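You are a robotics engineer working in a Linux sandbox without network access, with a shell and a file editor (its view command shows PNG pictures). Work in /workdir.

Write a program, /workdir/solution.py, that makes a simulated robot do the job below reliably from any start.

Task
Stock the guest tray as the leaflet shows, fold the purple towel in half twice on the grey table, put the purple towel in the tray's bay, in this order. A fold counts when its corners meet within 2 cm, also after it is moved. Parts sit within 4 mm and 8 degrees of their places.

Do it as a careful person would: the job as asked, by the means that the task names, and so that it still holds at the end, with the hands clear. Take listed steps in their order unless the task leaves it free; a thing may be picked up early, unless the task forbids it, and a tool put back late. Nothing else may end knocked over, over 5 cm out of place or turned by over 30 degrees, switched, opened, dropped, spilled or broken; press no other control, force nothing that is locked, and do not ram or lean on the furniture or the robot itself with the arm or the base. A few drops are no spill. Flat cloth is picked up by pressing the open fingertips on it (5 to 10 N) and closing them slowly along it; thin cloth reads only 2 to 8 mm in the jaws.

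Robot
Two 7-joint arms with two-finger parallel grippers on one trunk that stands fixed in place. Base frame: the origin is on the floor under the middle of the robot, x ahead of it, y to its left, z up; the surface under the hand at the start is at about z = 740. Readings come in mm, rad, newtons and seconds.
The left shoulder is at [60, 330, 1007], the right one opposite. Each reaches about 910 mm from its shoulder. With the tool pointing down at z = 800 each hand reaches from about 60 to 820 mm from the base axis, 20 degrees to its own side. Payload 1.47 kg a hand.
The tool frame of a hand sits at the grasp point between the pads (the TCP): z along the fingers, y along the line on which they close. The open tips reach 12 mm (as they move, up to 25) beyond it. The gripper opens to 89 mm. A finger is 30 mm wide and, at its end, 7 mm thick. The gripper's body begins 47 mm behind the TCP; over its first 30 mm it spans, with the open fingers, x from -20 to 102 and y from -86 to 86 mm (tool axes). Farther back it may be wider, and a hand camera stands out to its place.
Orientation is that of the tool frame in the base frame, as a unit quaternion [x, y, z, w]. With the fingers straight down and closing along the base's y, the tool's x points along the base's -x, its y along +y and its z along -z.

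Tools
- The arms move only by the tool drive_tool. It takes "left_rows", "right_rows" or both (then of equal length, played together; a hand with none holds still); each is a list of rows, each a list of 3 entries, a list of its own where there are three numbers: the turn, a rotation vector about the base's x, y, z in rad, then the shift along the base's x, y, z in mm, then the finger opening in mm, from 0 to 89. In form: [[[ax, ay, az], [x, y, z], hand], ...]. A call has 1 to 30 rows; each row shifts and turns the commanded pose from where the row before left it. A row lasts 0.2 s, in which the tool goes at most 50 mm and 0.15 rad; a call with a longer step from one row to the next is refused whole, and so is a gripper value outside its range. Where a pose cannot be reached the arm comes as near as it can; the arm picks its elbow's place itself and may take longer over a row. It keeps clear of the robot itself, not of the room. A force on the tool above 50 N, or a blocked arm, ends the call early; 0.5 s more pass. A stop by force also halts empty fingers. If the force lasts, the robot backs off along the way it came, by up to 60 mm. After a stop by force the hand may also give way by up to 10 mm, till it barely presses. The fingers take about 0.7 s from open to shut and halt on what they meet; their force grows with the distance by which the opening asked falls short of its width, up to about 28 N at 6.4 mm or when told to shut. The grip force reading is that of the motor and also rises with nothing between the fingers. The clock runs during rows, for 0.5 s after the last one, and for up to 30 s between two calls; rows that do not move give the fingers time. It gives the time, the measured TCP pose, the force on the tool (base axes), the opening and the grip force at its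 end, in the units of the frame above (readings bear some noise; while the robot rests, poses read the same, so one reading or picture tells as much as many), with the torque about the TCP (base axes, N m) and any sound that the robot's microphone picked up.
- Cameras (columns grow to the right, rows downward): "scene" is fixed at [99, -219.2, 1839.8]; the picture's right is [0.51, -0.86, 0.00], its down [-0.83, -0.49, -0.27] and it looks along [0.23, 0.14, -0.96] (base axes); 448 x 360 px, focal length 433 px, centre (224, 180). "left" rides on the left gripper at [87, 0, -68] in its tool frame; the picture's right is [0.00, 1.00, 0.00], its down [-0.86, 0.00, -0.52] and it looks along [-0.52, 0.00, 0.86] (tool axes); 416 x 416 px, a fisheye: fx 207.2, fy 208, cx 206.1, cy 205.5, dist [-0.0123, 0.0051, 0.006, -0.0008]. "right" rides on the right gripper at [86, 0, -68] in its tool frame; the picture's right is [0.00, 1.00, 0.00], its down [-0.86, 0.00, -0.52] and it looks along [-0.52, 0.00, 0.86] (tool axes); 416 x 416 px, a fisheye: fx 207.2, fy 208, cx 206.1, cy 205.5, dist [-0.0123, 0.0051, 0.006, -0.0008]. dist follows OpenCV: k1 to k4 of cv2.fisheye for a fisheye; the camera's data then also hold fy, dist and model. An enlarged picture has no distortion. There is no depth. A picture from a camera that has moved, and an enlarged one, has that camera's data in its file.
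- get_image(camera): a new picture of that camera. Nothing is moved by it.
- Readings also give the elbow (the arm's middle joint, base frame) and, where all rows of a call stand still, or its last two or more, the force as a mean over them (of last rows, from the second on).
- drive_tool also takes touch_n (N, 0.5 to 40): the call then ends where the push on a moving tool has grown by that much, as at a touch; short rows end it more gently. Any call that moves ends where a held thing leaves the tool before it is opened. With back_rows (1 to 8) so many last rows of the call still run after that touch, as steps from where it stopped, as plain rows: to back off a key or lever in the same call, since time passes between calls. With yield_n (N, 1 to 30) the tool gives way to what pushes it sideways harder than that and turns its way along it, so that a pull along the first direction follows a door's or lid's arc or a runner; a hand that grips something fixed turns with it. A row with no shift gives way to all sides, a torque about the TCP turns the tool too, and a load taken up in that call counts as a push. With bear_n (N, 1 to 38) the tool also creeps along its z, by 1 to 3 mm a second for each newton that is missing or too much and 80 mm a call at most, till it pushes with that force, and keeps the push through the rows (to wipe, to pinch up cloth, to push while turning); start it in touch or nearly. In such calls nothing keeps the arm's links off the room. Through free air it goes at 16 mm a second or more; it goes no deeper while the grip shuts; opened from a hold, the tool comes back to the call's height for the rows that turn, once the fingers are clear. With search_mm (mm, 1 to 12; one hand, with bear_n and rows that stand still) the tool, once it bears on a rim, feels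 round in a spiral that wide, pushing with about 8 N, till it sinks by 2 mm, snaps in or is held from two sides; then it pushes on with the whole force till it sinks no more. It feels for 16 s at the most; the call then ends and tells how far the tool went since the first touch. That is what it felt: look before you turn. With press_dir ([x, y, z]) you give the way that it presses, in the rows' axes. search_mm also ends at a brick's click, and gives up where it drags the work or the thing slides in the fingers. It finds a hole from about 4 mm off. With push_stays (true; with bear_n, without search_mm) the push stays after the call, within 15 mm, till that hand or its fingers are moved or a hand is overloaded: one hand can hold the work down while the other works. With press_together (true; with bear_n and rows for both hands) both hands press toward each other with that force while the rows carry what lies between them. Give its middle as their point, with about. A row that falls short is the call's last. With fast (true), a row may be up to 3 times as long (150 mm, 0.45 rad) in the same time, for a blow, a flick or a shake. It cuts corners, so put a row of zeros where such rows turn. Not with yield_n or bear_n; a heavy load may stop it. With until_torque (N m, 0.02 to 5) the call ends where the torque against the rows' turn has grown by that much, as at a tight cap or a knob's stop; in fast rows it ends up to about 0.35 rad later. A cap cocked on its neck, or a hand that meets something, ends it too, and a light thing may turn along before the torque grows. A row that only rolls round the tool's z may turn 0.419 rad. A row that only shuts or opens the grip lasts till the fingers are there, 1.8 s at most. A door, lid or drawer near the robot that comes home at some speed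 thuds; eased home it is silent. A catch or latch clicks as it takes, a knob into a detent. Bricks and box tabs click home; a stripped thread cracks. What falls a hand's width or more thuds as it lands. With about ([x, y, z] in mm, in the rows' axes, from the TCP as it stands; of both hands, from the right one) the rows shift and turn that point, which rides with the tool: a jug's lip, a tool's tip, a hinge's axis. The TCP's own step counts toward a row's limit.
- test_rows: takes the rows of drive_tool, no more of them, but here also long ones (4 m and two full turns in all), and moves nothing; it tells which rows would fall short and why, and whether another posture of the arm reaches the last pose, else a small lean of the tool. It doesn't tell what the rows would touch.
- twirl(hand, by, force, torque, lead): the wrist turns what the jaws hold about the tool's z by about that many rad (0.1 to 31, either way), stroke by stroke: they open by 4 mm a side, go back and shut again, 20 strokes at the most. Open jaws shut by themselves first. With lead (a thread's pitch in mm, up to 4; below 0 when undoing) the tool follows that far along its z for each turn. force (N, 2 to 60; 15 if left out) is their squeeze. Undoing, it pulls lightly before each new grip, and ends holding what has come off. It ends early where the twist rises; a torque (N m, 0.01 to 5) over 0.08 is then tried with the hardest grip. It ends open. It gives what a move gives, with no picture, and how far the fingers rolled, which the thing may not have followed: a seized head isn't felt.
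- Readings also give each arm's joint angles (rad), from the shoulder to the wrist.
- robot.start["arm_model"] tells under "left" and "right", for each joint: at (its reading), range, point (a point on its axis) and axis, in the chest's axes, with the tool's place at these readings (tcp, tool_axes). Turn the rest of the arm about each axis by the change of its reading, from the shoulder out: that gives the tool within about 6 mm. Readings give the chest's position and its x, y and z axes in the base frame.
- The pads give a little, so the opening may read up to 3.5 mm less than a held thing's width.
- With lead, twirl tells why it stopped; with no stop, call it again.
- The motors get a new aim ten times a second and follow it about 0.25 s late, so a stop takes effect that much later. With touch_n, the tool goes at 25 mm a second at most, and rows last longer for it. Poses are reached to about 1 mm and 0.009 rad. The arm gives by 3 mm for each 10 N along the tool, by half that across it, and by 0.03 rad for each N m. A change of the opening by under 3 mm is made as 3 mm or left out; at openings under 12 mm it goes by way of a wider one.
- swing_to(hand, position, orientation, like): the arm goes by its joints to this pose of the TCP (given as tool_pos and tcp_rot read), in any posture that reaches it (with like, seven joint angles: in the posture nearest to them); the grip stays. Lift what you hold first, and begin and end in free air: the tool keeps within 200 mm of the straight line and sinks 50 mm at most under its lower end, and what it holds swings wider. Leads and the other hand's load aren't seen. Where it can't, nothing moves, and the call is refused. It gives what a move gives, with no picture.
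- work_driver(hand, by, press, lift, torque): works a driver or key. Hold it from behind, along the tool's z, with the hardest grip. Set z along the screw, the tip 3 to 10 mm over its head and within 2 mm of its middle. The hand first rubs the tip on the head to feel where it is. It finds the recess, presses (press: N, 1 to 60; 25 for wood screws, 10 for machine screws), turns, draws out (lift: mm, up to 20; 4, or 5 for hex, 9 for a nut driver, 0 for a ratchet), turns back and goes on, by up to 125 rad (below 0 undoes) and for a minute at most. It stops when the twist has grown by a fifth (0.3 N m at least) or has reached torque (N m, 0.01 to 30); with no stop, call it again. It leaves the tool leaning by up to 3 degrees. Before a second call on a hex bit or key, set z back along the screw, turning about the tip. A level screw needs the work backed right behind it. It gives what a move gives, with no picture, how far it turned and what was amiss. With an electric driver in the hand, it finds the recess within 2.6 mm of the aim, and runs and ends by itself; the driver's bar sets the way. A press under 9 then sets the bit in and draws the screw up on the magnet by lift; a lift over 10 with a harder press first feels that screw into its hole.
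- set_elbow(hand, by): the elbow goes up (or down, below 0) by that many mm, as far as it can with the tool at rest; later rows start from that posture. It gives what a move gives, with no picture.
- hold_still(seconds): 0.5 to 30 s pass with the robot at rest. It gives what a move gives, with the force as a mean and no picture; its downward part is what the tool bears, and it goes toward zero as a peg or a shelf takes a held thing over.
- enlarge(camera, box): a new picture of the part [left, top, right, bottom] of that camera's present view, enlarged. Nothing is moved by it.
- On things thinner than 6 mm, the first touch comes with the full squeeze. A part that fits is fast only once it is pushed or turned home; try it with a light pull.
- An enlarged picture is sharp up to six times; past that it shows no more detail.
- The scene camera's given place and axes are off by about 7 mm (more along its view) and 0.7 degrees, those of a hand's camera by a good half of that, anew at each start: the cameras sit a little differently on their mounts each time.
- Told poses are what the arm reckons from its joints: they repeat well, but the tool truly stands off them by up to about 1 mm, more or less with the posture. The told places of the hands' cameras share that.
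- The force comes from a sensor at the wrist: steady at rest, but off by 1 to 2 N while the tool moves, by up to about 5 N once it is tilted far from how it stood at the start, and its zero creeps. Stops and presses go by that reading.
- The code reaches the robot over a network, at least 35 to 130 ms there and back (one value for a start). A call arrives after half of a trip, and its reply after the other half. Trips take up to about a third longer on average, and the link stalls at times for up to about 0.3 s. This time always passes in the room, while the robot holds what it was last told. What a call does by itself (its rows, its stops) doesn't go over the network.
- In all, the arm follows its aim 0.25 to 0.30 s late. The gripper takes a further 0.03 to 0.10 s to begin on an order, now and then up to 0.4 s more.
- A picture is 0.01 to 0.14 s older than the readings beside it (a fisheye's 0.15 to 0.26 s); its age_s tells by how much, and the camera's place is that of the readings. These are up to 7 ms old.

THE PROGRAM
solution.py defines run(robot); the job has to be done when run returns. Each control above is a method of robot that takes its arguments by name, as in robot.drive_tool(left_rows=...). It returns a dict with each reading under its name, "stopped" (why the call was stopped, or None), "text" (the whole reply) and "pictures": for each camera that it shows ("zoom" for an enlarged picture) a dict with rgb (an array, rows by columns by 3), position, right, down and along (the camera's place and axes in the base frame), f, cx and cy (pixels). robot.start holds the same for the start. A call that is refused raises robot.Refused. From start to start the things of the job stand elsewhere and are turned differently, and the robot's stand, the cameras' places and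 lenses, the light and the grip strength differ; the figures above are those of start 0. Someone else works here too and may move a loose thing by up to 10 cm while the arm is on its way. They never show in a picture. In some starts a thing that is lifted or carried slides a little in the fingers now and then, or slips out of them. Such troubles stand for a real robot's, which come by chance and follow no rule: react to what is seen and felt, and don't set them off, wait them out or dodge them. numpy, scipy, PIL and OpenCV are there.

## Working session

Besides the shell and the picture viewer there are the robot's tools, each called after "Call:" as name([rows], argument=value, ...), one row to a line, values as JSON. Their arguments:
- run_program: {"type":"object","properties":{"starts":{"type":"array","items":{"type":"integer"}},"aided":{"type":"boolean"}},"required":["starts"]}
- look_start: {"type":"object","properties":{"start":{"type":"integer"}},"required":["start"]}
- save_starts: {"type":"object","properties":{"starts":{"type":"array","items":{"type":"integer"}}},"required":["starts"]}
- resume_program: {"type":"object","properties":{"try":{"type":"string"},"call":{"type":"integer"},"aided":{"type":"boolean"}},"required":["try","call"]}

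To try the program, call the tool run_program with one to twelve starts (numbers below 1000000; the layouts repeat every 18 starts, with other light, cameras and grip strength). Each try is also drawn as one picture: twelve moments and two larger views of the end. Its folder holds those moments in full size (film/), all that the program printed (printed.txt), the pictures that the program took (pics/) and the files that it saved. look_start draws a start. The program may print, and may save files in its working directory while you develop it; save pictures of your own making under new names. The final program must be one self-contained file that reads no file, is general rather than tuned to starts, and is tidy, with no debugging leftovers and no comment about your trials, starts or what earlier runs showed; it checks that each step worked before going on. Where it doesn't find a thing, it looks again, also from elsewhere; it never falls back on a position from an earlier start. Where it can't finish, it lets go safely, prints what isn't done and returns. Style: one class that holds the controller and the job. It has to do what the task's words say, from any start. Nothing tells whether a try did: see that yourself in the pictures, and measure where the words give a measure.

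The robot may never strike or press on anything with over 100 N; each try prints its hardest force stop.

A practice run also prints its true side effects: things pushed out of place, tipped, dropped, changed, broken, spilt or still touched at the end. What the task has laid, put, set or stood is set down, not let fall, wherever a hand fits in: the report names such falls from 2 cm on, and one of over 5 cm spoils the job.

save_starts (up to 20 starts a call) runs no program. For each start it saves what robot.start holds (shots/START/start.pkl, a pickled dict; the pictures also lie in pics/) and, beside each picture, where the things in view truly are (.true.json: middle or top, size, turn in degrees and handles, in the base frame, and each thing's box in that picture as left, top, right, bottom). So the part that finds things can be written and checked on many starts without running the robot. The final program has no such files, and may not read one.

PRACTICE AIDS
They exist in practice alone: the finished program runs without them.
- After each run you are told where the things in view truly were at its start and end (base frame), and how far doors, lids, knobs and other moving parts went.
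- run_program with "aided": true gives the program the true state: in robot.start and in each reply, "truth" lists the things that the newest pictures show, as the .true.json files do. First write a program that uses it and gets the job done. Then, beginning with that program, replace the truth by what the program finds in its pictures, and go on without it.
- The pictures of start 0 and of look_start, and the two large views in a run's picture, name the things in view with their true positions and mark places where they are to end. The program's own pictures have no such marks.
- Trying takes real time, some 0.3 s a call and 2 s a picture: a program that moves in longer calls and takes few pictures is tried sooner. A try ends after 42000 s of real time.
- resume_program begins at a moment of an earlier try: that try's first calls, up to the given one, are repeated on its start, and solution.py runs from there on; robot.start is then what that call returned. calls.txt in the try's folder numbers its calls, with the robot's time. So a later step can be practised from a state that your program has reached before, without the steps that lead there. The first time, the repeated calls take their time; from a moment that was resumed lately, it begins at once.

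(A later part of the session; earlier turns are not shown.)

Call:
run_program(starts=[17,35,53,71,89,107,125,143,161,179,197], aided=true)

```text
start 17: the program ran to its end; ended at 107 s after 68 calls; force stops 0; side effects: none; picture: runs/024_start17/film.png
truly, at the start (base frame, mm): bamboo guest tray middle [460.0, -461.0, 752.0], turned 6.0 degrees; white soap dish middle [328.0, 403.0, 758.0], turned 161.0 degrees; bamboo soap rack middle [476.0, 386.0, 753.0], turned 23.0 degrees; orange guest soap middle [392.0, 319.0, 762.0], turned 168.0 degrees; blue tooth mug middle [471.0, 238.0, 790.0], turned -79.0 degrees; green guest bottle middle [473.0, 168.0, 790.0], turned -174.0 degrees; pink guest bottle middle [319.0, 116.0, 754.0], turned 102.0 degrees; yellow guest bottle middle [413.0, 167.0, 790.0], turned 47.0 degrees; purple towel middle [490.0, -85.0, 743.0], its own corners [[314.0, 37.0, 743.0], [318.0, -211.0, 743.0], [660.0, -202.0, 744.0], [661.0, 38.0, 748.0]], 100% lying open; grey table top [695.0, -70.0, 740.0], turned -90.0 degrees; tray's bay top [406.0, -466.0, 747.0], turned 6.0 degrees; toiletries board middle [416.0, 288.0, 744.0], turned -79.0 degrees; guest tray leaflet middle [760.0, -120.0, 873.0], turned -90.0 degrees
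truly, at the end (base frame, mm): bamboo guest tray middle [460.0, -461.0, 752.0], turned 6.0 degrees; white soap dish middle [328.0, 403.0, 758.0], turned 161.0 degrees; bamboo soap rack middle [476.0, 386.0, 753.0], turned 23.0 degrees; orange guest soap middle [392.0, 319.0, 762.0], turned 168.0 degrees; blue tooth mug middle [471.0, 238.0, 790.0], turned -79.0 degrees; green guest bottle middle [473.0, 168.0, 790.0], turned -174.0 degrees; pink guest bottle middle [319.0, 116.0, 754.0], turned 102.0 degrees; yellow guest bottle middle [413.0, 167.0, 790.0], turned 47.0 degrees; purple towel middle [382.0, -78.0, 755.0], its own corners [[262.0, -79.0, 743.0], [327.0, -16.0, 766.0], [325.0, -3.0, 752.0], [330.0, 3.0, 743.0]], 29% lying open; grey table top [695.0, -70.0, 740.0], turned -90.0 degrees; tray's bay top [406.0, -466.0, 747.0], turned 6.0 degrees; toiletries board middle [416.0, 288.0, 744.0], turned -79.0 degrees; guest tray leaflet middle [760.0, -120.0, 873.0], turned -90.0 degrees

start 35: the program ran to its end; ended at 114 s after 68 calls; force stops 0; side effects: none; picture: runs/024_start35/film.png
truly, at the start (base frame, mm): bamboo guest tray middle [460.0, -461.0, 752.0], turned 6.0 degrees; white soap dish middle [328.0, 403.0, 758.0], turned 161.0 degrees; bamboo soap rack middle [476.0, 386.0, 753.0], turned 23.0 degrees; orange guest soap middle [392.0, 319.0, 762.0], turned 168.0 degrees; blue tooth mug middle [471.0, 238.0, 790.0], turned -79.0 degrees; green guest bottle middle [473.0, 168.0, 790.0], turned -174.0 degrees; pink guest bottle middle [319.0, 116.0, 754.0], turned 102.0 degrees; yellow guest bottle middle [413.0, 167.0, 790.0], turned 47.0 degrees; purple towel middle [490.0, -85.0, 743.0], its own corners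 [[314.0, 37.0, 743.0], [318.0, -211.0, 743.0], [660.0, -202.0, 744.0], [661.0, 38.0, 748.0]], 100% lying open; grey table top [695.0, -70.0, 740.0], turned -90.0 degrees; tray's bay top [406.0, -466.0, 747.0], turned 6.0 degrees; toiletries board middle [416.0, 288.0, 744.0], turned -79.0 degrees; guest tray leaflet middle [760.0, -120.0, 873.0], turned -90.0 degrees
truly, at the end (base frame, mm): bamboo guest tray middle [460.0, -461.0, 752.0], turned 6.0 degrees; white soap dish middle [328.0, 403.0, 758.0], turned 161.0 degrees; bamboo soap rack middle [476.0, 386.0, 753.0], turned 23.0 degrees; orange guest soap middle [392.0, 319.0, 762.0], turned 168.0 degrees; blue tooth mug middle [471.0, 238.0, 790.0], turned -79.0 degrees; green guest bottle middle [473.0, 168.0, 790.0], turned -174.0 degrees; pink guest bottle middle [319.0, 116.0, 754.0], turned 102.0 degrees; yellow guest bottle middle [413.0, 167.0, 790.0], turned 47.0 degrees; purple towel middle [366.0, -95.0, 759.0], its own corners [[322.0, -45.0, 744.0], [326.0, -13.0, 768.0], [325.0, -12.0, 751.0], [337.0, -17.0, 743.0]], 23% lying open; grey table top [695.0, -70.0, 740.0], turned -90.0 degrees; tray's bay top [406.0, -466.0, 747.0], turned 6.0 degrees; toiletries board middle [416.0, 288.0, 744.0], turned -79.0 degrees; guest tray leaflet middle [760.0, -120.0, 873.0], turned -90.0 degrees

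start 53: the program ran to its end; ended at 106 s after 68 calls; force stops 0; side effects: none; picture: runs/024_start53/film.png
truly, at the start (base frame, mm): bamboo guest tray middle [460.0, -461.0, 752.0], turned 6.0 degrees; white soap dish middle [328.0, 403.0, 758.0], turned 161.0 degrees; bamboo soap rack middle [476.0, 386.0, 753.0], turned 23.0 degrees; orange guest soap middle [392.0, 319.0, 762.0], turned 168.0 degrees; blue tooth mug middle [471.0, 238.0, 790.0], turned -79.0 degrees; green guest bottle middle [473.0, 168.0, 790.0], turned -174.0 degrees; pink guest bottle middle [319.0, 116.0, 754.0], turned 102.0 degrees; yellow guest bottle middle [413.0, 167.0, 790.0], turned 47.0 degrees; purple towel middle [490.0, -85.0, 743.0], its own corners [[314.0, 37.0, 743.0], [318.0, -211.0, 743.0], [660.0, -202.0, 744.0], [661.0, 38.0, 748.0]], 100% lying open; grey table top [695.0, -70.0, 740.0], turned -90.0 degrees; tray's bay top [406.0, -466.0, 747.0], turned 6.0 degrees; toiletries board middle [416.0, 288.0, 744.0], turned -79.0 degrees
truly, at the end (base frame, mm): bamboo guest tray middle [460.0, -461.0, 752.0], turned 6.0 degrees; white soap dish middle [328.0, 403.0, 758.0], turned 161.0 degrees; bamboo soap rack middle [476.0, 386.0, 753.0], turned 23.0 degrees; orange guest soap middle [392.0, 319.0, 762.0], turned 168.0 degrees; blue tooth mug middle [471.0, 238.0, 790.0], turned -79.0 degrees; green guest bottle middle [473.0, 168.0, 790.0], turned -174.0 degrees; pink guest bottle middle [319.0, 116.0, 754.0], turned 102.0 degrees; yellow guest bottle middle [413.0, 167.0, 790.0], turned 47.0 degrees; purple towel middle [377.0, -88.0, 760.0], its own corners [[334.0, -43.0, 743.0], [329.0, -10.0, 762.0], [328.0, -13.0,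 743.0], [340.0, -18.0, 743.0]], 23% lying open; grey table top [695.0, -70.0, 740.0], turned -90.0 degrees; tray's bay top [406.0, -466.0, 747.0], turned 6.0 degrees; toiletries board middle [416.0, 288.0, 744.0], turned -79.0 degrees; guest tray leaflet middle [760.0, -120.0, 873.0], turned -90.0 degrees

start 71: the program ran to its end; ended at 105 s after 68 calls; force stops 0; side effects: none; picture: runs/024_start71/film.png
truly, at the start (base frame, mm): bamboo guest tray middle [460.0, -461.0, 752.0], turned 6.0 degrees; white soap dish middle [328.0, 403.0, 758.0], turned 161.0 degrees; bamboo soap rack middle [476.0, 386.0, 753.0], turned 23.0 degrees; orange guest soap middle [392.0, 319.0, 762.0], turned 168.0 degrees; blue tooth mug middle [471.0, 238.0, 790.0], turned -79.0 degrees; green guest bottle middle [473.0, 168.0, 790.0], turned -174.0 degrees; pink guest bottle middle [319.0, 116.0, 754.0], turned 102.0 degrees; yellow guest bottle middle [413.0, 167.0, 790.0], turned 47.0 degrees; purple towel middle [490.0, -85.0, 743.0], its own corners [[314.0, 37.0, 743.0], [318.0, -211.0, 743.0], [660.0, -202.0, 744.0], [661.0, 38.0, 748.0]], 100% lying open; grey table top [695.0, -70.0, 740.0], turned -90.0 degrees; tray's bay top [406.0, -466.0, 747.0], turned 6.0 degrees; toiletries board middle [416.0, 288.0, 744.0], turned -79.0 degrees; guest tray leaflet middle [760.0, -120.0, 873.0], turned -90.0 degrees
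truly, at the end (base frame, mm): bamboo guest tray middle [460.0, -461.0, 752.0], turned 6.0 degrees; white soap dish middle [328.0, 403.0, 758.0], turned 161.0 degrees; bamboo soap rack middle [476.0, 386.0, 753.0], turned 23.0 degrees; orange guest soap middle [392.0, 319.0, 762.0], turned 168.0 degrees; blue tooth mug middle [471.0, 238.0, 790.0], turned -79.0 degrees; green guest bottle middle [473.0, 168.0, 790.0], turned -174.0 degrees; pink guest bottle middle [319.0, 116.0, 754.0], turned 102.0 degrees; yellow guest bottle middle [413.0, 167.0, 790.0], turned 47.0 degrees; purple towel middle [395.0, -74.0, 756.0], its own corners [[345.0, -22.0, 748.0], [328.0, -10.0, 771.0], [332.0, 5.0, 752.0], [342.0, 2.0, 743.0]], 24% lying open; grey table top [695.0, -70.0, 740.0], turned -90.0 degrees; tray's bay top [406.0, -466.0, 747.0], turned 6.0 degrees; toiletries board middle [416.0, 288.0, 744.0], turned -79.0 degrees; guest tray leaflet middle [760.0, -120.0, 873.0], turned -90.0 degrees

start 89: the program ran to its end; ended at 106 s after 68 calls; force stops 0; side effects: none; picture: runs/024_start89/film.png
truly, at the start (base frame, mm): bamboo guest tray middle [461.0, -461.0, 752.0], turned 6.0 degrees; white soap dish middle [327.0, 403.0, 758.0], turned 161.0 degrees; bamboo soap rack middle [476.0, 386.0, 753.0], turned 23.0 degrees; orange guest soap middle [392.0, 319.0, 762.0], turned 168.0 degrees; blue tooth mug middle [471.0, 238.0, 790.0], turned -79.0 degrees; green guest bottle middle [473.0, 168.0, 790.0], turned -174.0 degrees; pink guest bottle middle [319.0, 117.0, 754.0], turned 102.0 degrees; yellow guest bottle middle [413.0, 167.0, 790.0], turned 47.0 degrees; purple towel middle [490.0, -85.0, 743.0], its own corners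 [[314.0, 37.0, 743.0], [319.0, -211.0, 743.0], [660.0, -202.0, 744.0], [661.0, 38.0, 748.0]], 100% lying open; grey table top [695.0, -70.0, 740.0], turned -90.0 degrees; tray's bay top [406.0, -466.0, 747.0], turned 6.0 degrees; toiletries board middle [416.0, 288.0, 744.0], turned -79.0 degrees; guest tray leaflet middle [760.0, -120.0, 873.0], turned -90.0 degrees
truly, at the end (base frame, mm): bamboo guest tray middle [461.0, -461.0, 752.0], turned 6.0 degrees; white soap dish middle [327.0, 403.0, 758.0], turned 161.0 degrees; bamboo soap rack middle [476.0, 386.0, 753.0], turned 23.0 degrees; orange guest soap middle [392.0, 319.0, 762.0], turned 168.0 degrees; blue tooth mug middle [471.0, 238.0, 790.0], turned -79.0 degrees; green guest bottle middle [473.0, 168.0, 790.0], turned -174.0 degrees; pink guest bottle middle [319.0, 117.0, 754.0], turned 102.0 degrees; yellow guest bottle middle [413.0, 167.0, 790.0], turned 47.0 degrees; purple towel middle [359.0, -98.0, 763.0], its own corners [[324.0, -48.0, 743.0], [338.0, -9.0, 771.0], [338.0, -9.0, 756.0], [349.0, -24.0, 743.0]], 20% lying open; grey table top [695.0, -70.0, 740.0], turned -90.0 degrees; tray's bay top [406.0, -466.0, 747.0], turned 6.0 degrees; toiletries board middle [416.0, 288.0, 744.0], turned -79.0 degrees; guest tray leaflet middle [760.0, -120.0, 873.0], turned -90.0 degrees

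start 107: the program ran to its end; ended at 112 s after 68 calls; force stops 0; side effects: none; picture: runs/024_start107/film.png
truly, at the start (base frame, mm): bamboo guest tray middle [461.0, -461.0, 752.0], turned 6.0 degrees; white soap dish middle [327.0, 403.0, 758.0], turned 161.0 degrees; bamboo soap rack middle [476.0, 386.0, 753.0], turned 23.0 degrees; orange guest soap middle [392.0, 319.0, 762.0], turned 168.0 degrees; blue tooth mug middle [471.0, 238.0, 790.0], turned -79.0 degrees; green guest bottle middle [473.0, 168.0, 790.0], turned -174.0 degrees; pink guest bottle middle [319.0, 117.0, 754.0], turned 102.0 degrees; yellow guest bottle middle [413.0, 167.0, 790.0], turned 47.0 degrees; purple towel middle [490.0, -85.0, 743.0], its own corners [[314.0, 37.0, 743.0], [319.0, -211.0, 743.0], [660.0, -202.0, 744.0], [661.0, 38.0, 748.0]], 100% lying open; grey table top [695.0, -70.0, 740.0], turned -90.0 degrees; tray's bay top [406.0, -466.0, 747.0], turned 6.0 degrees; toiletries board middle [416.0, 288.0, 744.0], turned -79.0 degrees; guest tray leaflet middle [760.0, -120.0, 873.0], turned -90.0 degrees
truly, at the end (base frame, mm): bamboo guest tray middle [461.0, -461.0, 752.0], turned 6.0 degrees; white soap dish middle [327.0, 403.0, 758.0], turned 161.0 degrees; bamboo soap rack middle [476.0, 386.0, 753.0], turned 23.0 degrees; orange guest soap middle [392.0, 319.0, 762.0], turned 168.0 degrees; blue tooth mug middle [471.0, 238.0, 790.0], turned -79.0 degrees; green guest bottle middle [473.0, 168.0, 790.0], turned -174.0 degrees; pink guest bottle middle [319.0, 117.0, 754.0], turned 102.0 degrees; yellow guest bottle middle [413.0, 167.0, 790.0], turned 47.0 degrees; purple towel middle [406.0, -64.0, 758.0], its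 own corners [[406.0, 5.0, 743.0], [327.0, -10.0, 767.0], [333.0, 1.0, 746.0], [347.0, 7.0, 752.0]], 24% lying open; grey table top [695.0, -70.0, 740.0], turned -90.0 degrees; tray's bay top [406.0, -466.0, 747.0], turned 6.0 degrees; toiletries board middle [416.0, 288.0, 744.0], turned -79.0 degrees; guest tray leaflet middle [760.0, -120.0, 873.0], turned -90.0 degrees

start 125: the program ran to its end; ended at 126 s after 68 calls; force stops 0; side effects: none; picture: runs/024_start125/film.png
truly, at the start (base frame, mm): bamboo guest tray middle [460.0, -461.0, 752.0], turned 6.0 degrees; white soap dish middle [328.0, 403.0, 758.0], turned 161.0 degrees; bamboo soap rack middle [476.0, 386.0, 753.0], turned 23.0 degrees; orange guest soap middle [392.0, 319.0, 762.0], turned 168.0 degrees; blue tooth mug middle [471.0, 238.0, 790.0], turned -79.0 degrees; green guest bottle middle [473.0, 168.0, 790.0], turned -174.0 degrees; pink guest bottle middle [319.0, 116.0, 754.0], turned 102.0 degrees; yellow guest bottle middle [413.0, 167.0, 790.0], turned 47.0 degrees; purple towel middle [490.0, -85.0, 743.0], its own corners [[314.0, 37.0, 743.0], [318.0, -211.0, 743.0], [660.0, -202.0, 744.0], [661.0, 38.0, 748.0]], 100% lying open; grey table top [695.0, -70.0, 740.0], turned -90.0 degrees; tray's bay top [406.0, -466.0, 747.0], turned 6.0 degrees; toiletries board middle [416.0, 288.0, 744.0], turned -79.0 degrees; guest tray leaflet middle [760.0, -120.0, 873.0], turned -90.0 degrees
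truly, at the end (base frame, mm): bamboo guest tray middle [460.0, -461.0, 752.0], turned 6.0 degrees; white soap dish middle [328.0, 403.0, 758.0], turned 161.0 degrees; bamboo soap rack middle [476.0, 386.0, 753.0], turned 23.0 degrees; orange guest soap middle [392.0, 319.0, 762.0], turned 168.0 degrees; blue tooth mug middle [471.0, 238.0, 790.0], turned -79.0 degrees; green guest bottle middle [473.0, 168.0, 790.0], turned -174.0 degrees; pink guest bottle middle [319.0, 116.0, 754.0], turned 102.0 degrees; yellow guest bottle middle [413.0, 167.0, 790.0], turned 47.0 degrees; purple towel middle [429.0, -37.0, 755.0], its own corners [[400.0, -12.0, 743.0], [324.0, -39.0, 759.0], [319.0, -25.0, 743.0], [341.0, 9.0, 743.0]], 29% lying open; grey table top [695.0, -70.0, 740.0], turned -90.0 degrees; tray's bay top [406.0, -466.0, 747.0], turned 6.0 degrees; toiletries board middle [416.0, 288.0, 744.0], turned -79.0 degrees; guest tray leaflet middle [760.0, -120.0, 873.0], turned -90.0 degrees

start 143: the program ran to its end; ended at 129 s after 68 calls; force stops 0; side effects: none; picture: runs/024_start143/film.png
truly, at the start (base frame, mm): bamboo guest tray middle [460.0, -461.0, 752.0], turned 6.0 degrees; white soap dish middle [328.0, 403.0, 758.0], turned 161.0 degrees; bamboo soap rack middle [476.0, 386.0, 753.0], turned 23.0 degrees; orange guest soap middle [392.0, 319.0, 762.0], turned 168.0 degrees; blue tooth mug middle [471.0, 238.0, 790.0], turned -79.0 degrees; green guest bottle middle [473.0, 168.0, 790.0], turned -174.0 degrees; pink guest bottle middle [319.0, 116.0, 754.0], turned 102.0 degrees; yellow guest bottle middle [413.0, 167.0, 790.0], turned 47.0 degrees; purple towel middle [490.0, -85.0, 743.0], its own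 corners [[314.0, 37.0, 743.0], [318.0, -211.0, 743.0], [660.0, -202.0, 744.0], [661.0, 38.0, 748.0]], 100% lying open; grey table top [695.0, -70.0, 740.0], turned -90.0 degrees; tray's bay top [406.0, -466.0, 747.0], turned 6.0 degrees; toiletries board middle [416.0, 288.0, 744.0], turned -79.0 degrees; guest tray leaflet middle [760.0, -120.0, 873.0], turned -90.0 degrees
truly, at the end (base frame, mm): bamboo guest tray middle [460.0, -461.0, 752.0], turned 6.0 degrees; white soap dish middle [328.0, 403.0, 758.0], turned 161.0 degrees; bamboo soap rack middle [476.0, 386.0, 753.0], turned 23.0 degrees; orange guest soap middle [392.0, 319.0, 762.0], turned 168.0 degrees; blue tooth mug middle [471.0, 238.0, 790.0], turned -79.0 degrees; green guest bottle middle [473.0, 168.0, 790.0], turned -174.0 degrees; pink guest bottle middle [319.0, 116.0, 754.0], turned 102.0 degrees; yellow guest bottle middle [413.0, 167.0, 790.0], turned 47.0 degrees; purple towel middle [424.0, -65.0, 753.0], its own corners [[362.0, -184.0, 752.0], [326.0, -31.0, 760.0], [322.0, -15.0, 743.0], [338.0, -1.0, 743.0]], 33% lying open; grey table top [695.0, -70.0, 740.0], turned -90.0 degrees; tray's bay top [406.0, -466.0, 747.0], turned 6.0 degrees; toiletries board middle [416.0, 288.0, 744.0], turned -79.0 degrees; guest tray leaflet middle [760.0, -120.0, 873.0], turned -90.0 degrees

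start 161: the program ran to its end; ended at 117 s after 68 calls; force stops 0; side effects: none; picture: runs/024_start161/film.png
truly, at the start (base frame, mm): bamboo guest tray middle [460.0, -461.0, 752.0], turned 6.0 degrees; white soap dish middle [328.0, 403.0, 758.0], turned 161.0 degrees; bamboo soap rack middle [476.0, 386.0, 753.0], turned 23.0 degrees; orange guest soap middle [392.0, 319.0, 762.0], turned 168.0 degrees; blue tooth mug middle [471.0, 238.0, 790.0], turned -79.0 degrees; green guest bottle middle [473.0, 168.0, 790.0], turned -174.0 degrees; pink guest bottle middle [319.0, 116.0, 754.0], turned 102.0 degrees; yellow guest bottle middle [413.0, 167.0, 790.0], turned 47.0 degrees; purple towel middle [490.0, -85.0, 743.0], its own corners [[314.0, 37.0, 743.0], [318.0, -211.0, 743.0], [660.0, -202.0, 744.0], [661.0, 38.0, 748.0]], 100% lying open; grey table top [695.0, -70.0, 740.0], turned -90.0 degrees; tray's bay top [406.0, -466.0, 747.0], turned 6.0 degrees; toiletries board middle [416.0, 288.0, 744.0], turned -79.0 degrees; guest tray leaflet middle [760.0, -120.0, 873.0], turned -90.0 degrees
truly, at the end (base frame, mm): bamboo guest tray middle [460.0, -461.0, 752.0], turned 6.0 degrees; white soap dish middle [328.0, 403.0, 758.0], turned 161.0 degrees; bamboo soap rack middle [476.0, 386.0, 753.0], turned 23.0 degrees; orange guest soap middle [392.0, 319.0, 762.0], turned 168.0 degrees; blue tooth mug middle [471.0, 238.0, 790.0], turned -79.0 degrees; green guest bottle middle [473.0, 168.0, 790.0], turned -174.0 degrees; pink guest bottle middle [319.0, 116.0, 754.0], turned 102.0 degrees; yellow guest bottle middle [413.0, 167.0, 790.0], turned 47.0 degrees; purple towel middle [353.0, -12.0, 759.0], its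 own corners [[262.0, -16.0, 743.0], [282.0, -10.0, 766.0], [269.0, -2.0, 754.0], [272.0, -5.0, 749.0]], 21% lying open; grey table top [695.0, -70.0, 740.0], turned -90.0 degrees; tray's bay top [406.0, -466.0, 747.0], turned 6.0 degrees; toiletries board middle [416.0, 288.0, 744.0], turned -79.0 degrees; guest tray leaflet middle [760.0, -120.0, 873.0], turned -90.0 degrees

start 179: the program ran to its end; ended at 110 s after 68 calls; force stops 0; side effects: none; picture: runs/024_start179/film.png
truly, at the start (base frame, mm): bamboo guest tray middle [460.0, -461.0, 752.0], turned 6.0 degrees; white soap dish middle [328.0, 403.0, 758.0], turned 161.0 degrees; bamboo soap rack middle [476.0, 386.0, 753.0], turned 23.0 degrees; orange guest soap middle [392.0, 319.0, 762.0], turned 168.0 degrees; blue tooth mug middle [471.0, 238.0, 790.0], turned -79.0 degrees; green guest bottle middle [473.0, 168.0, 790.0], turned -174.0 degrees; pink guest bottle middle [319.0, 116.0, 754.0], turned 102.0 degrees; yellow guest bottle middle [413.0, 167.0, 790.0], turned 47.0 degrees; purple towel middle [490.0, -85.0, 743.0], its own corners [[314.0, 37.0, 743.0], [318.0, -211.0, 743.0], [660.0, -202.0, 744.0], [661.0, 38.0, 748.0]], 100% lying open; grey table top [695.0, -70.0, 740.0], turned -90.0 degrees; tray's bay top [406.0, -466.0, 747.0], turned 6.0 degrees; toiletries board middle [416.0, 288.0, 744.0], turned -79.0 degrees; guest tray leaflet middle [760.0, -120.0, 873.0], turned -90.0 degrees
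truly, at the end (base frame, mm): bamboo guest tray middle [460.0, -461.0, 752.0], turned 6.0 degrees; white soap dish middle [328.0, 403.0, 758.0], turned 161.0 degrees; bamboo soap rack middle [476.0, 386.0, 753.0], turned 23.0 degrees; orange guest soap middle [392.0, 319.0, 762.0], turned 168.0 degrees; blue tooth mug middle [471.0, 238.0, 790.0], turned -79.0 degrees; green guest bottle middle [473.0, 168.0, 790.0], turned -174.0 degrees; pink guest bottle middle [319.0, 116.0, 754.0], turned 102.0 degrees; yellow guest bottle middle [413.0, 167.0, 790.0], turned 47.0 degrees; purple towel middle [377.0, -29.0, 765.0], its own corners [[294.0, 1.0, 743.0], [301.0, -5.0, 764.0], [317.0, 14.0, 744.0], [345.0, 27.0, 750.0]], 20% lying open; grey table top [695.0, -70.0, 740.0], turned -90.0 degrees; tray's bay top [406.0, -466.0, 747.0], turned 6.0 degrees; toiletries board middle [416.0, 288.0, 744.0], turned -79.0 degrees; guest tray leaflet middle [760.0, -120.0, 873.0], turned -90.0 degrees

start 197: the program ran to its end; ended at 133 s after 80 calls; force stops 0; side effects: none; picture: runs/024_start197/film.png
truly, at the start (base frame, mm): bamboo guest tray middle [460.0, -461.0, 752.0], turned 6.0 degrees; white soap dish middle [328.0, 403.0, 758.0], turned 161.0 degrees; bamboo soap rack middle [476.0, 386.0, 753.0], turned 23.0 degrees; orange guest soap middle [392.0, 319.0, 762.0], turned 168.0 degrees; blue tooth mug middle [471.0, 238.0, 790.0], turned -79.0 degrees; green guest bottle middle [473.0, 168.0, 790.0], turned -174.0 degrees; pink guest bottle middle [319.0, 116.0, 754.0], turned 102.0 degrees; yellow guest bottle middle [413.0, 167.0, 790.0], turned 47.0 degrees; purple towel middle [490.0, -85.0, 743.0], its own corners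 [[314.0, 37.0, 743.0], [318.0, -211.0, 743.0], [660.0, -202.0, 744.0], [661.0, 38.0, 748.0]], 100% lying open; grey table top [695.0, -70.0, 740.0], turned -90.0 degrees; tray's bay top [406.0, -466.0, 747.0], turned 6.0 degrees; toiletries board middle [416.0, 288.0, 744.0], turned -79.0 degrees; guest tray leaflet middle [760.0, -120.0, 873.0], turned -90.0 degrees
truly, at the end (base frame, mm): bamboo guest tray middle [460.0, -461.0, 752.0], turned 6.0 degrees; white soap dish middle [328.0, 403.0, 758.0], turned 161.0 degrees; bamboo soap rack middle [476.0, 386.0, 753.0], turned 23.0 degrees; orange guest soap middle [392.0, 319.0, 762.0], turned 168.0 degrees; blue tooth mug middle [471.0, 238.0, 790.0], turned -79.0 degrees; green guest bottle middle [473.0, 168.0, 790.0], turned -174.0 degrees; pink guest bottle middle [319.0, 116.0, 754.0], turned 102.0 degrees; yellow guest bottle middle [413.0, 167.0, 790.0], turned 47.0 degrees; purple towel middle [386.0, -22.0, 755.0], its own corners [[292.0, -17.0, 743.0], [297.0, -28.0, 765.0], [289.0, -15.0, 754.0], [295.0, -8.0, 746.0]], 25% lying open; grey table top [695.0, -70.0, 740.0], turned -90.0 degrees; tray's bay top [406.0, -466.0, 747.0], turned 6.0 degrees; toiletries board middle [416.0, 288.0, 744.0], turned -79.0 degrees; guest tray leaflet middle [760.0, -120.0, 873.0], turned -90.0 degrees
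```

```bash
cd /workdir; for n in 17 35 53 71 89 107 125 143 161 179 197; do r=runs/024_start$n; echo $n $(head -1 $r/out.txt); grep -E "FOLD2|^[ABC]|STOP" $r/out.txt | cut -c1-150; grep -E "  w " $r/out.txt | tr '\n' ' '; grep hang $r/out.txt | head -1; done
```

```text
17 ('open', 30, 35, 0.25) False
FOLD2     0,  0, 3   3,  7, 7  -1, 10,12   0, -3,27 top 35 SPREAD 14 at [291.   8.] 4 deg
A         0,  0, 3  65, 84, 3  60, 78,12  62, 65,26 top 42 SPREAD 107 at [262. -79.] -2 deg
B         0,  0, 3  65, 84, 3  60, 78,12  62, 65,26 top 42 SPREAD 107 at [262. -79.] -2 deg
C         0,  0, 3  65, 84, 3  60, 78,12  62, 65,26 top 42 SPREAD 107 at [262. -79.] -2 deg
  w 8.4   w 0.0   w 0.0   hang [[-85, 42, -164], [-19, 1, 24], [-20, 6, 28], [-21, 1, -1], [26, 9, -73]]
35 ('open', 30, 45, 0.22) False
FOLD2     0,  0, 3   1,  9, 8  -3, 10,13  -1,  0,28 top 36 SPREAD 11 at [290.   8.] 3 deg
A         0,  0, 3   1, 21, 3  -9, 20,12 -11, 10,28 top 50 SPREAD 22 at [331. -25.] -15 deg
B         0,  0, 9  -3, 25, 3 -10, 25,10 -10, 22,27 top 49 SPREAD 28 at [326. -40.] -17 deg
C         0,  0, 4   0, 31, 3 -12, 30,11 -10, 30,28 top 46 SPREAD 33 at [322. -45.] -27 deg
  w 10.4   w 13.7   w 12.8   hang [[-22, 13, -8], [-24, 2, 31], [-24, 9, 33], [-24, 4, 5], [27, 6, -51]]
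53 ('open', 30, 55, 0.2) False
FOLD2     0,  0, 3   2,  7, 8  -1, 12,13   1,  0,27 top 37 SPREAD 12 at [292.   9.] 3 deg
A         0,  0, 3  -2, 28, 3 -11, 25, 7 -11, 24,24 top 43 SPREAD 28 at [334. -33.] -14 deg
B         0,  0, 3  -2, 28, 3 -13, 24, 4 -16, 27,25 top 51 SPREAD 32 at [334. -42.] -16 deg
C         0,  0, 3  -3, 25, 3 -16, 25, 3 -16, 28,22 top 49 SPREAD 33 at [334. -43.] -21 deg
  w 10.8   w 11.6   w 12.0   hang [[-24, 8, -4], [-27, 3, 40], [-30, 9, 18], [-27, 5, 7], [32, 5, -40]]
71 ('open', 50, 45, 0.22) False
FOLD2     0,  0, 3   3,  8, 7  -3, 10,12  -2, -2,28 top 36 SPREAD 13 at [290.   8.] 4 deg
A         0,  0, 3  -3, 12, 3 -12, 10,14 -11, -3,28 top 49 SPREAD 18 at [335. -13.] -6 deg
B         0,  0, 3  -7, 16, 3 -16, 12,10 -16,  0,25 top 48 SPREAD 21 at [342. -15.] -12 deg
C         0,  0, 8  -8, 22, 3 -19, 23,12 -19,  7,31 top 47 SPREAD 30 at [345. -22.] -14 deg
  w 10.0   w 14.0   w 12.5   hang [[-42, 3, -1], [-34, -5, 42], [-38, 16, 39], [-36, 15, 5], [20, 4, -39]]
89 ('open', 20, 45, 0.22) False
FOLD2     0,  0, 3   1,  9, 8  -6,  7,12  -2,  0,27 top 38 SPREAD 11 at [294.   9.] 5 deg
A         0,  0, 4   2, 24, 5 -10, 19, 4 -12, 20,23 top 51 SPREAD 25 at [332. -37.] -17 deg
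B         0,  0, 3   3, 27, 3 -13, 31,15 -13, 28,32 top 54 SPREAD 34 at [328. -42.] -29 deg
C         0,  0, 3   4, 34, 3 -13, 39,16 -13, 39,31 top 54 SPREAD 41 at [324. -48.] -39 deg
  w 9.0   w 9.4   w 10.1   hang [[-11, 3, -2], [-16, 3, 27], [-20, 7, 25], [-2, 7, 16], [29, 9, -58]]
107 ('open', 75, 45, 0.22) False
FOLD2     0,  0, 3   1,  9, 8  -4,  8,12  -1,  0,27 top 37 SPREAD 10 at [293.   7.] 4 deg
A         0,  0, 3   3, 13, 8 -13,  0, 8  -9, -5,29 top 35 SPREAD 23 at [333. -11.] 2 deg
B         0,  0, 3 -32,  0, 3 -50,-18, 3 -49,-26,20 top 45 SPREAD 56 at [378.   3.] -8 deg
C         0,  0, 3 -57,-13,12 -69,-23, 6 -72,-35,27 top 43 SPREAD 80 at [406.   5.] -15 deg
  w 9.9   w 9.6   w 9.6   hang [[-60, 29, -5], [-67, -7, 38], [-65, 32, 24], [-45, 36, 17], [8, 2, -32]]
125 ('near', 30, 45, 0.22) False
FOLD2     0,  0, 3   1,  8, 8  -4,  9,13   0,  1,27 top 39 SPREAD 10 at [292.   9.] 4 deg
A         0,  0, 3  -3, 12, 5 -21,  9, 3 -21, -1,26 top 34 SPREAD 24 at [346. -13.] 10 deg
B         0,  0, 3 -57, 36, 3 -77, 20, 3 -76,  9,18 top 38 SPREAD 80 at [400. -21.] 11 deg
C         0,  0, 3 -47, 41, 3 -80, 17, 3 -80,  2,19 top 38 SPREAD 82 at [400. -12.] 22 deg
  w 14.8   w 9.7   w 7.9   hang [[-6, 17, -2], [-3, 18, 36], [-9, 27, 8], [-12, 25, 4], [3, -18, -65]]
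143 ('near', 60, 45, 0.22) False
FOLD2     0,  0, 3   3,  7, 7  -1,  7,12   0, -5,27 top 36 SPREAD 14 at [293.   7.] 4 deg
A         0,  0, 3  -1, 18, 5 -16, 12, 4 -19,  0,23 top 31 SPREAD 26 at [346. -23.] 4 deg
B         0,  0,12  72,169, 3  51,165, 3  46,150,21 top 38 SPREAD 184 at [ 363. -184.] 31 deg
C         0,  0,12  72,169, 3  51,165, 3  46,150,20 top 37 SPREAD 185 at [ 362. -184.] 31 deg
  w 12.4   w 10.8   w 0.0   hang [[-29, 34, 2], [6, 39, 38], [-29, 46, 25], [-33, 39, 11], [4, -3, -57]]
161 ('spine', 20, 58, 0.25) False
FOLD2     0,  0, 3   2,  8, 7  -2, 10,12  -1, -2,27 top 36 SPREAD 13 at [291.   8.] 4 deg
A         0,  0, 3  14,  9, 8   9, 12,14  14, -1,24 top 51 SPREAD 18 at [296. -19.] 11 deg
B         0,  0, 3  14, 11, 8  12, 13,14  18, -2,24 top 54 SPREAD 19 at [277. -15.] 18 deg
C         0,  0, 3  14,  3, 9  13,  7,14  20, -5,26 top 53 SPREAD 21 at [262. -16.] 33 deg
  w 17.7   w 16.1   w 16.4   hang [[-28, 2, -64], [-20, 40, -31], [-26, 19, -58], [-16, 8, -66], [41, 6, -30]]
179 ('spine', 32, 52, 0.25) False
FOLD2     0,  0, 3   0,  9, 8  -2,  9,14   0,  0,28 top 36 SPREAD 11 at [294.   8.] 2 deg
A         0,  0, 3  33,  2, 8   2, 12,12  -6, -5,33 top 53 SPREAD 41 at [322. -10.] -5 deg
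B         0,  0, 3  57, 19, 3  20, 15, 4   9, -3,22 top 62 SPREAD 61 at [305.   3.] -10 deg
C         0,  0, 3  52, 22,10  23, 11, 4   6, -6,24 top 62 SPREAD 57 at [294.   1.] 4 deg
  w 10.4   w 12.8   w 15.2   hang [[-34, 4, -121], [-26, 31, -55], [-19, 13, -85], [7, 12, -104], [35, -2, -46]]
197 ('spine', 32, 58, 0.25) True
FOLD2     0,  0, 3   2,  8, 7   0,  9,12  -1, -1,26 top 37 SPREAD 11 at [292.   7.] 5 deg
A         0,  0, 3  14, 23, 3   0, 27,17  -1, 12,34 top 45 SPREAD 28 at [317. -36.] 18 deg
Apat      0,  0, 3  11, 28, 4   0, 29,17  -1, 13,31 top 37 SPREAD 31 at [315. -38.] 19 deg
B         0,  0, 3   4, 25, 5  -1, 29,23   0, 13,34 top 41 SPREAD 29 at [312. -38.] 28 deg
Bpat      0,  0, 3   5, 29, 4  -2, 30,18  -1, 15,33 top 43 SPREAD 31 at [312. -38.] 27 deg
C         0,  0, 3   8,  5, 6  -1,  3,14   0,-11,26 top 38 SPREAD 19 at [292. -18.] 33 deg
Cpat      0,  0, 3   7,  6, 6  -1,  3,14  -1,-11,25 top 38 SPREAD 20 at [292. -17.] 32 deg
  w 19.5   w 16.8   w 16.0   hang [[-29, -8, -68], [-30, 40, -33], [-34, 19, -59], [-21, 1, -70], [37, 12, -23]]
```

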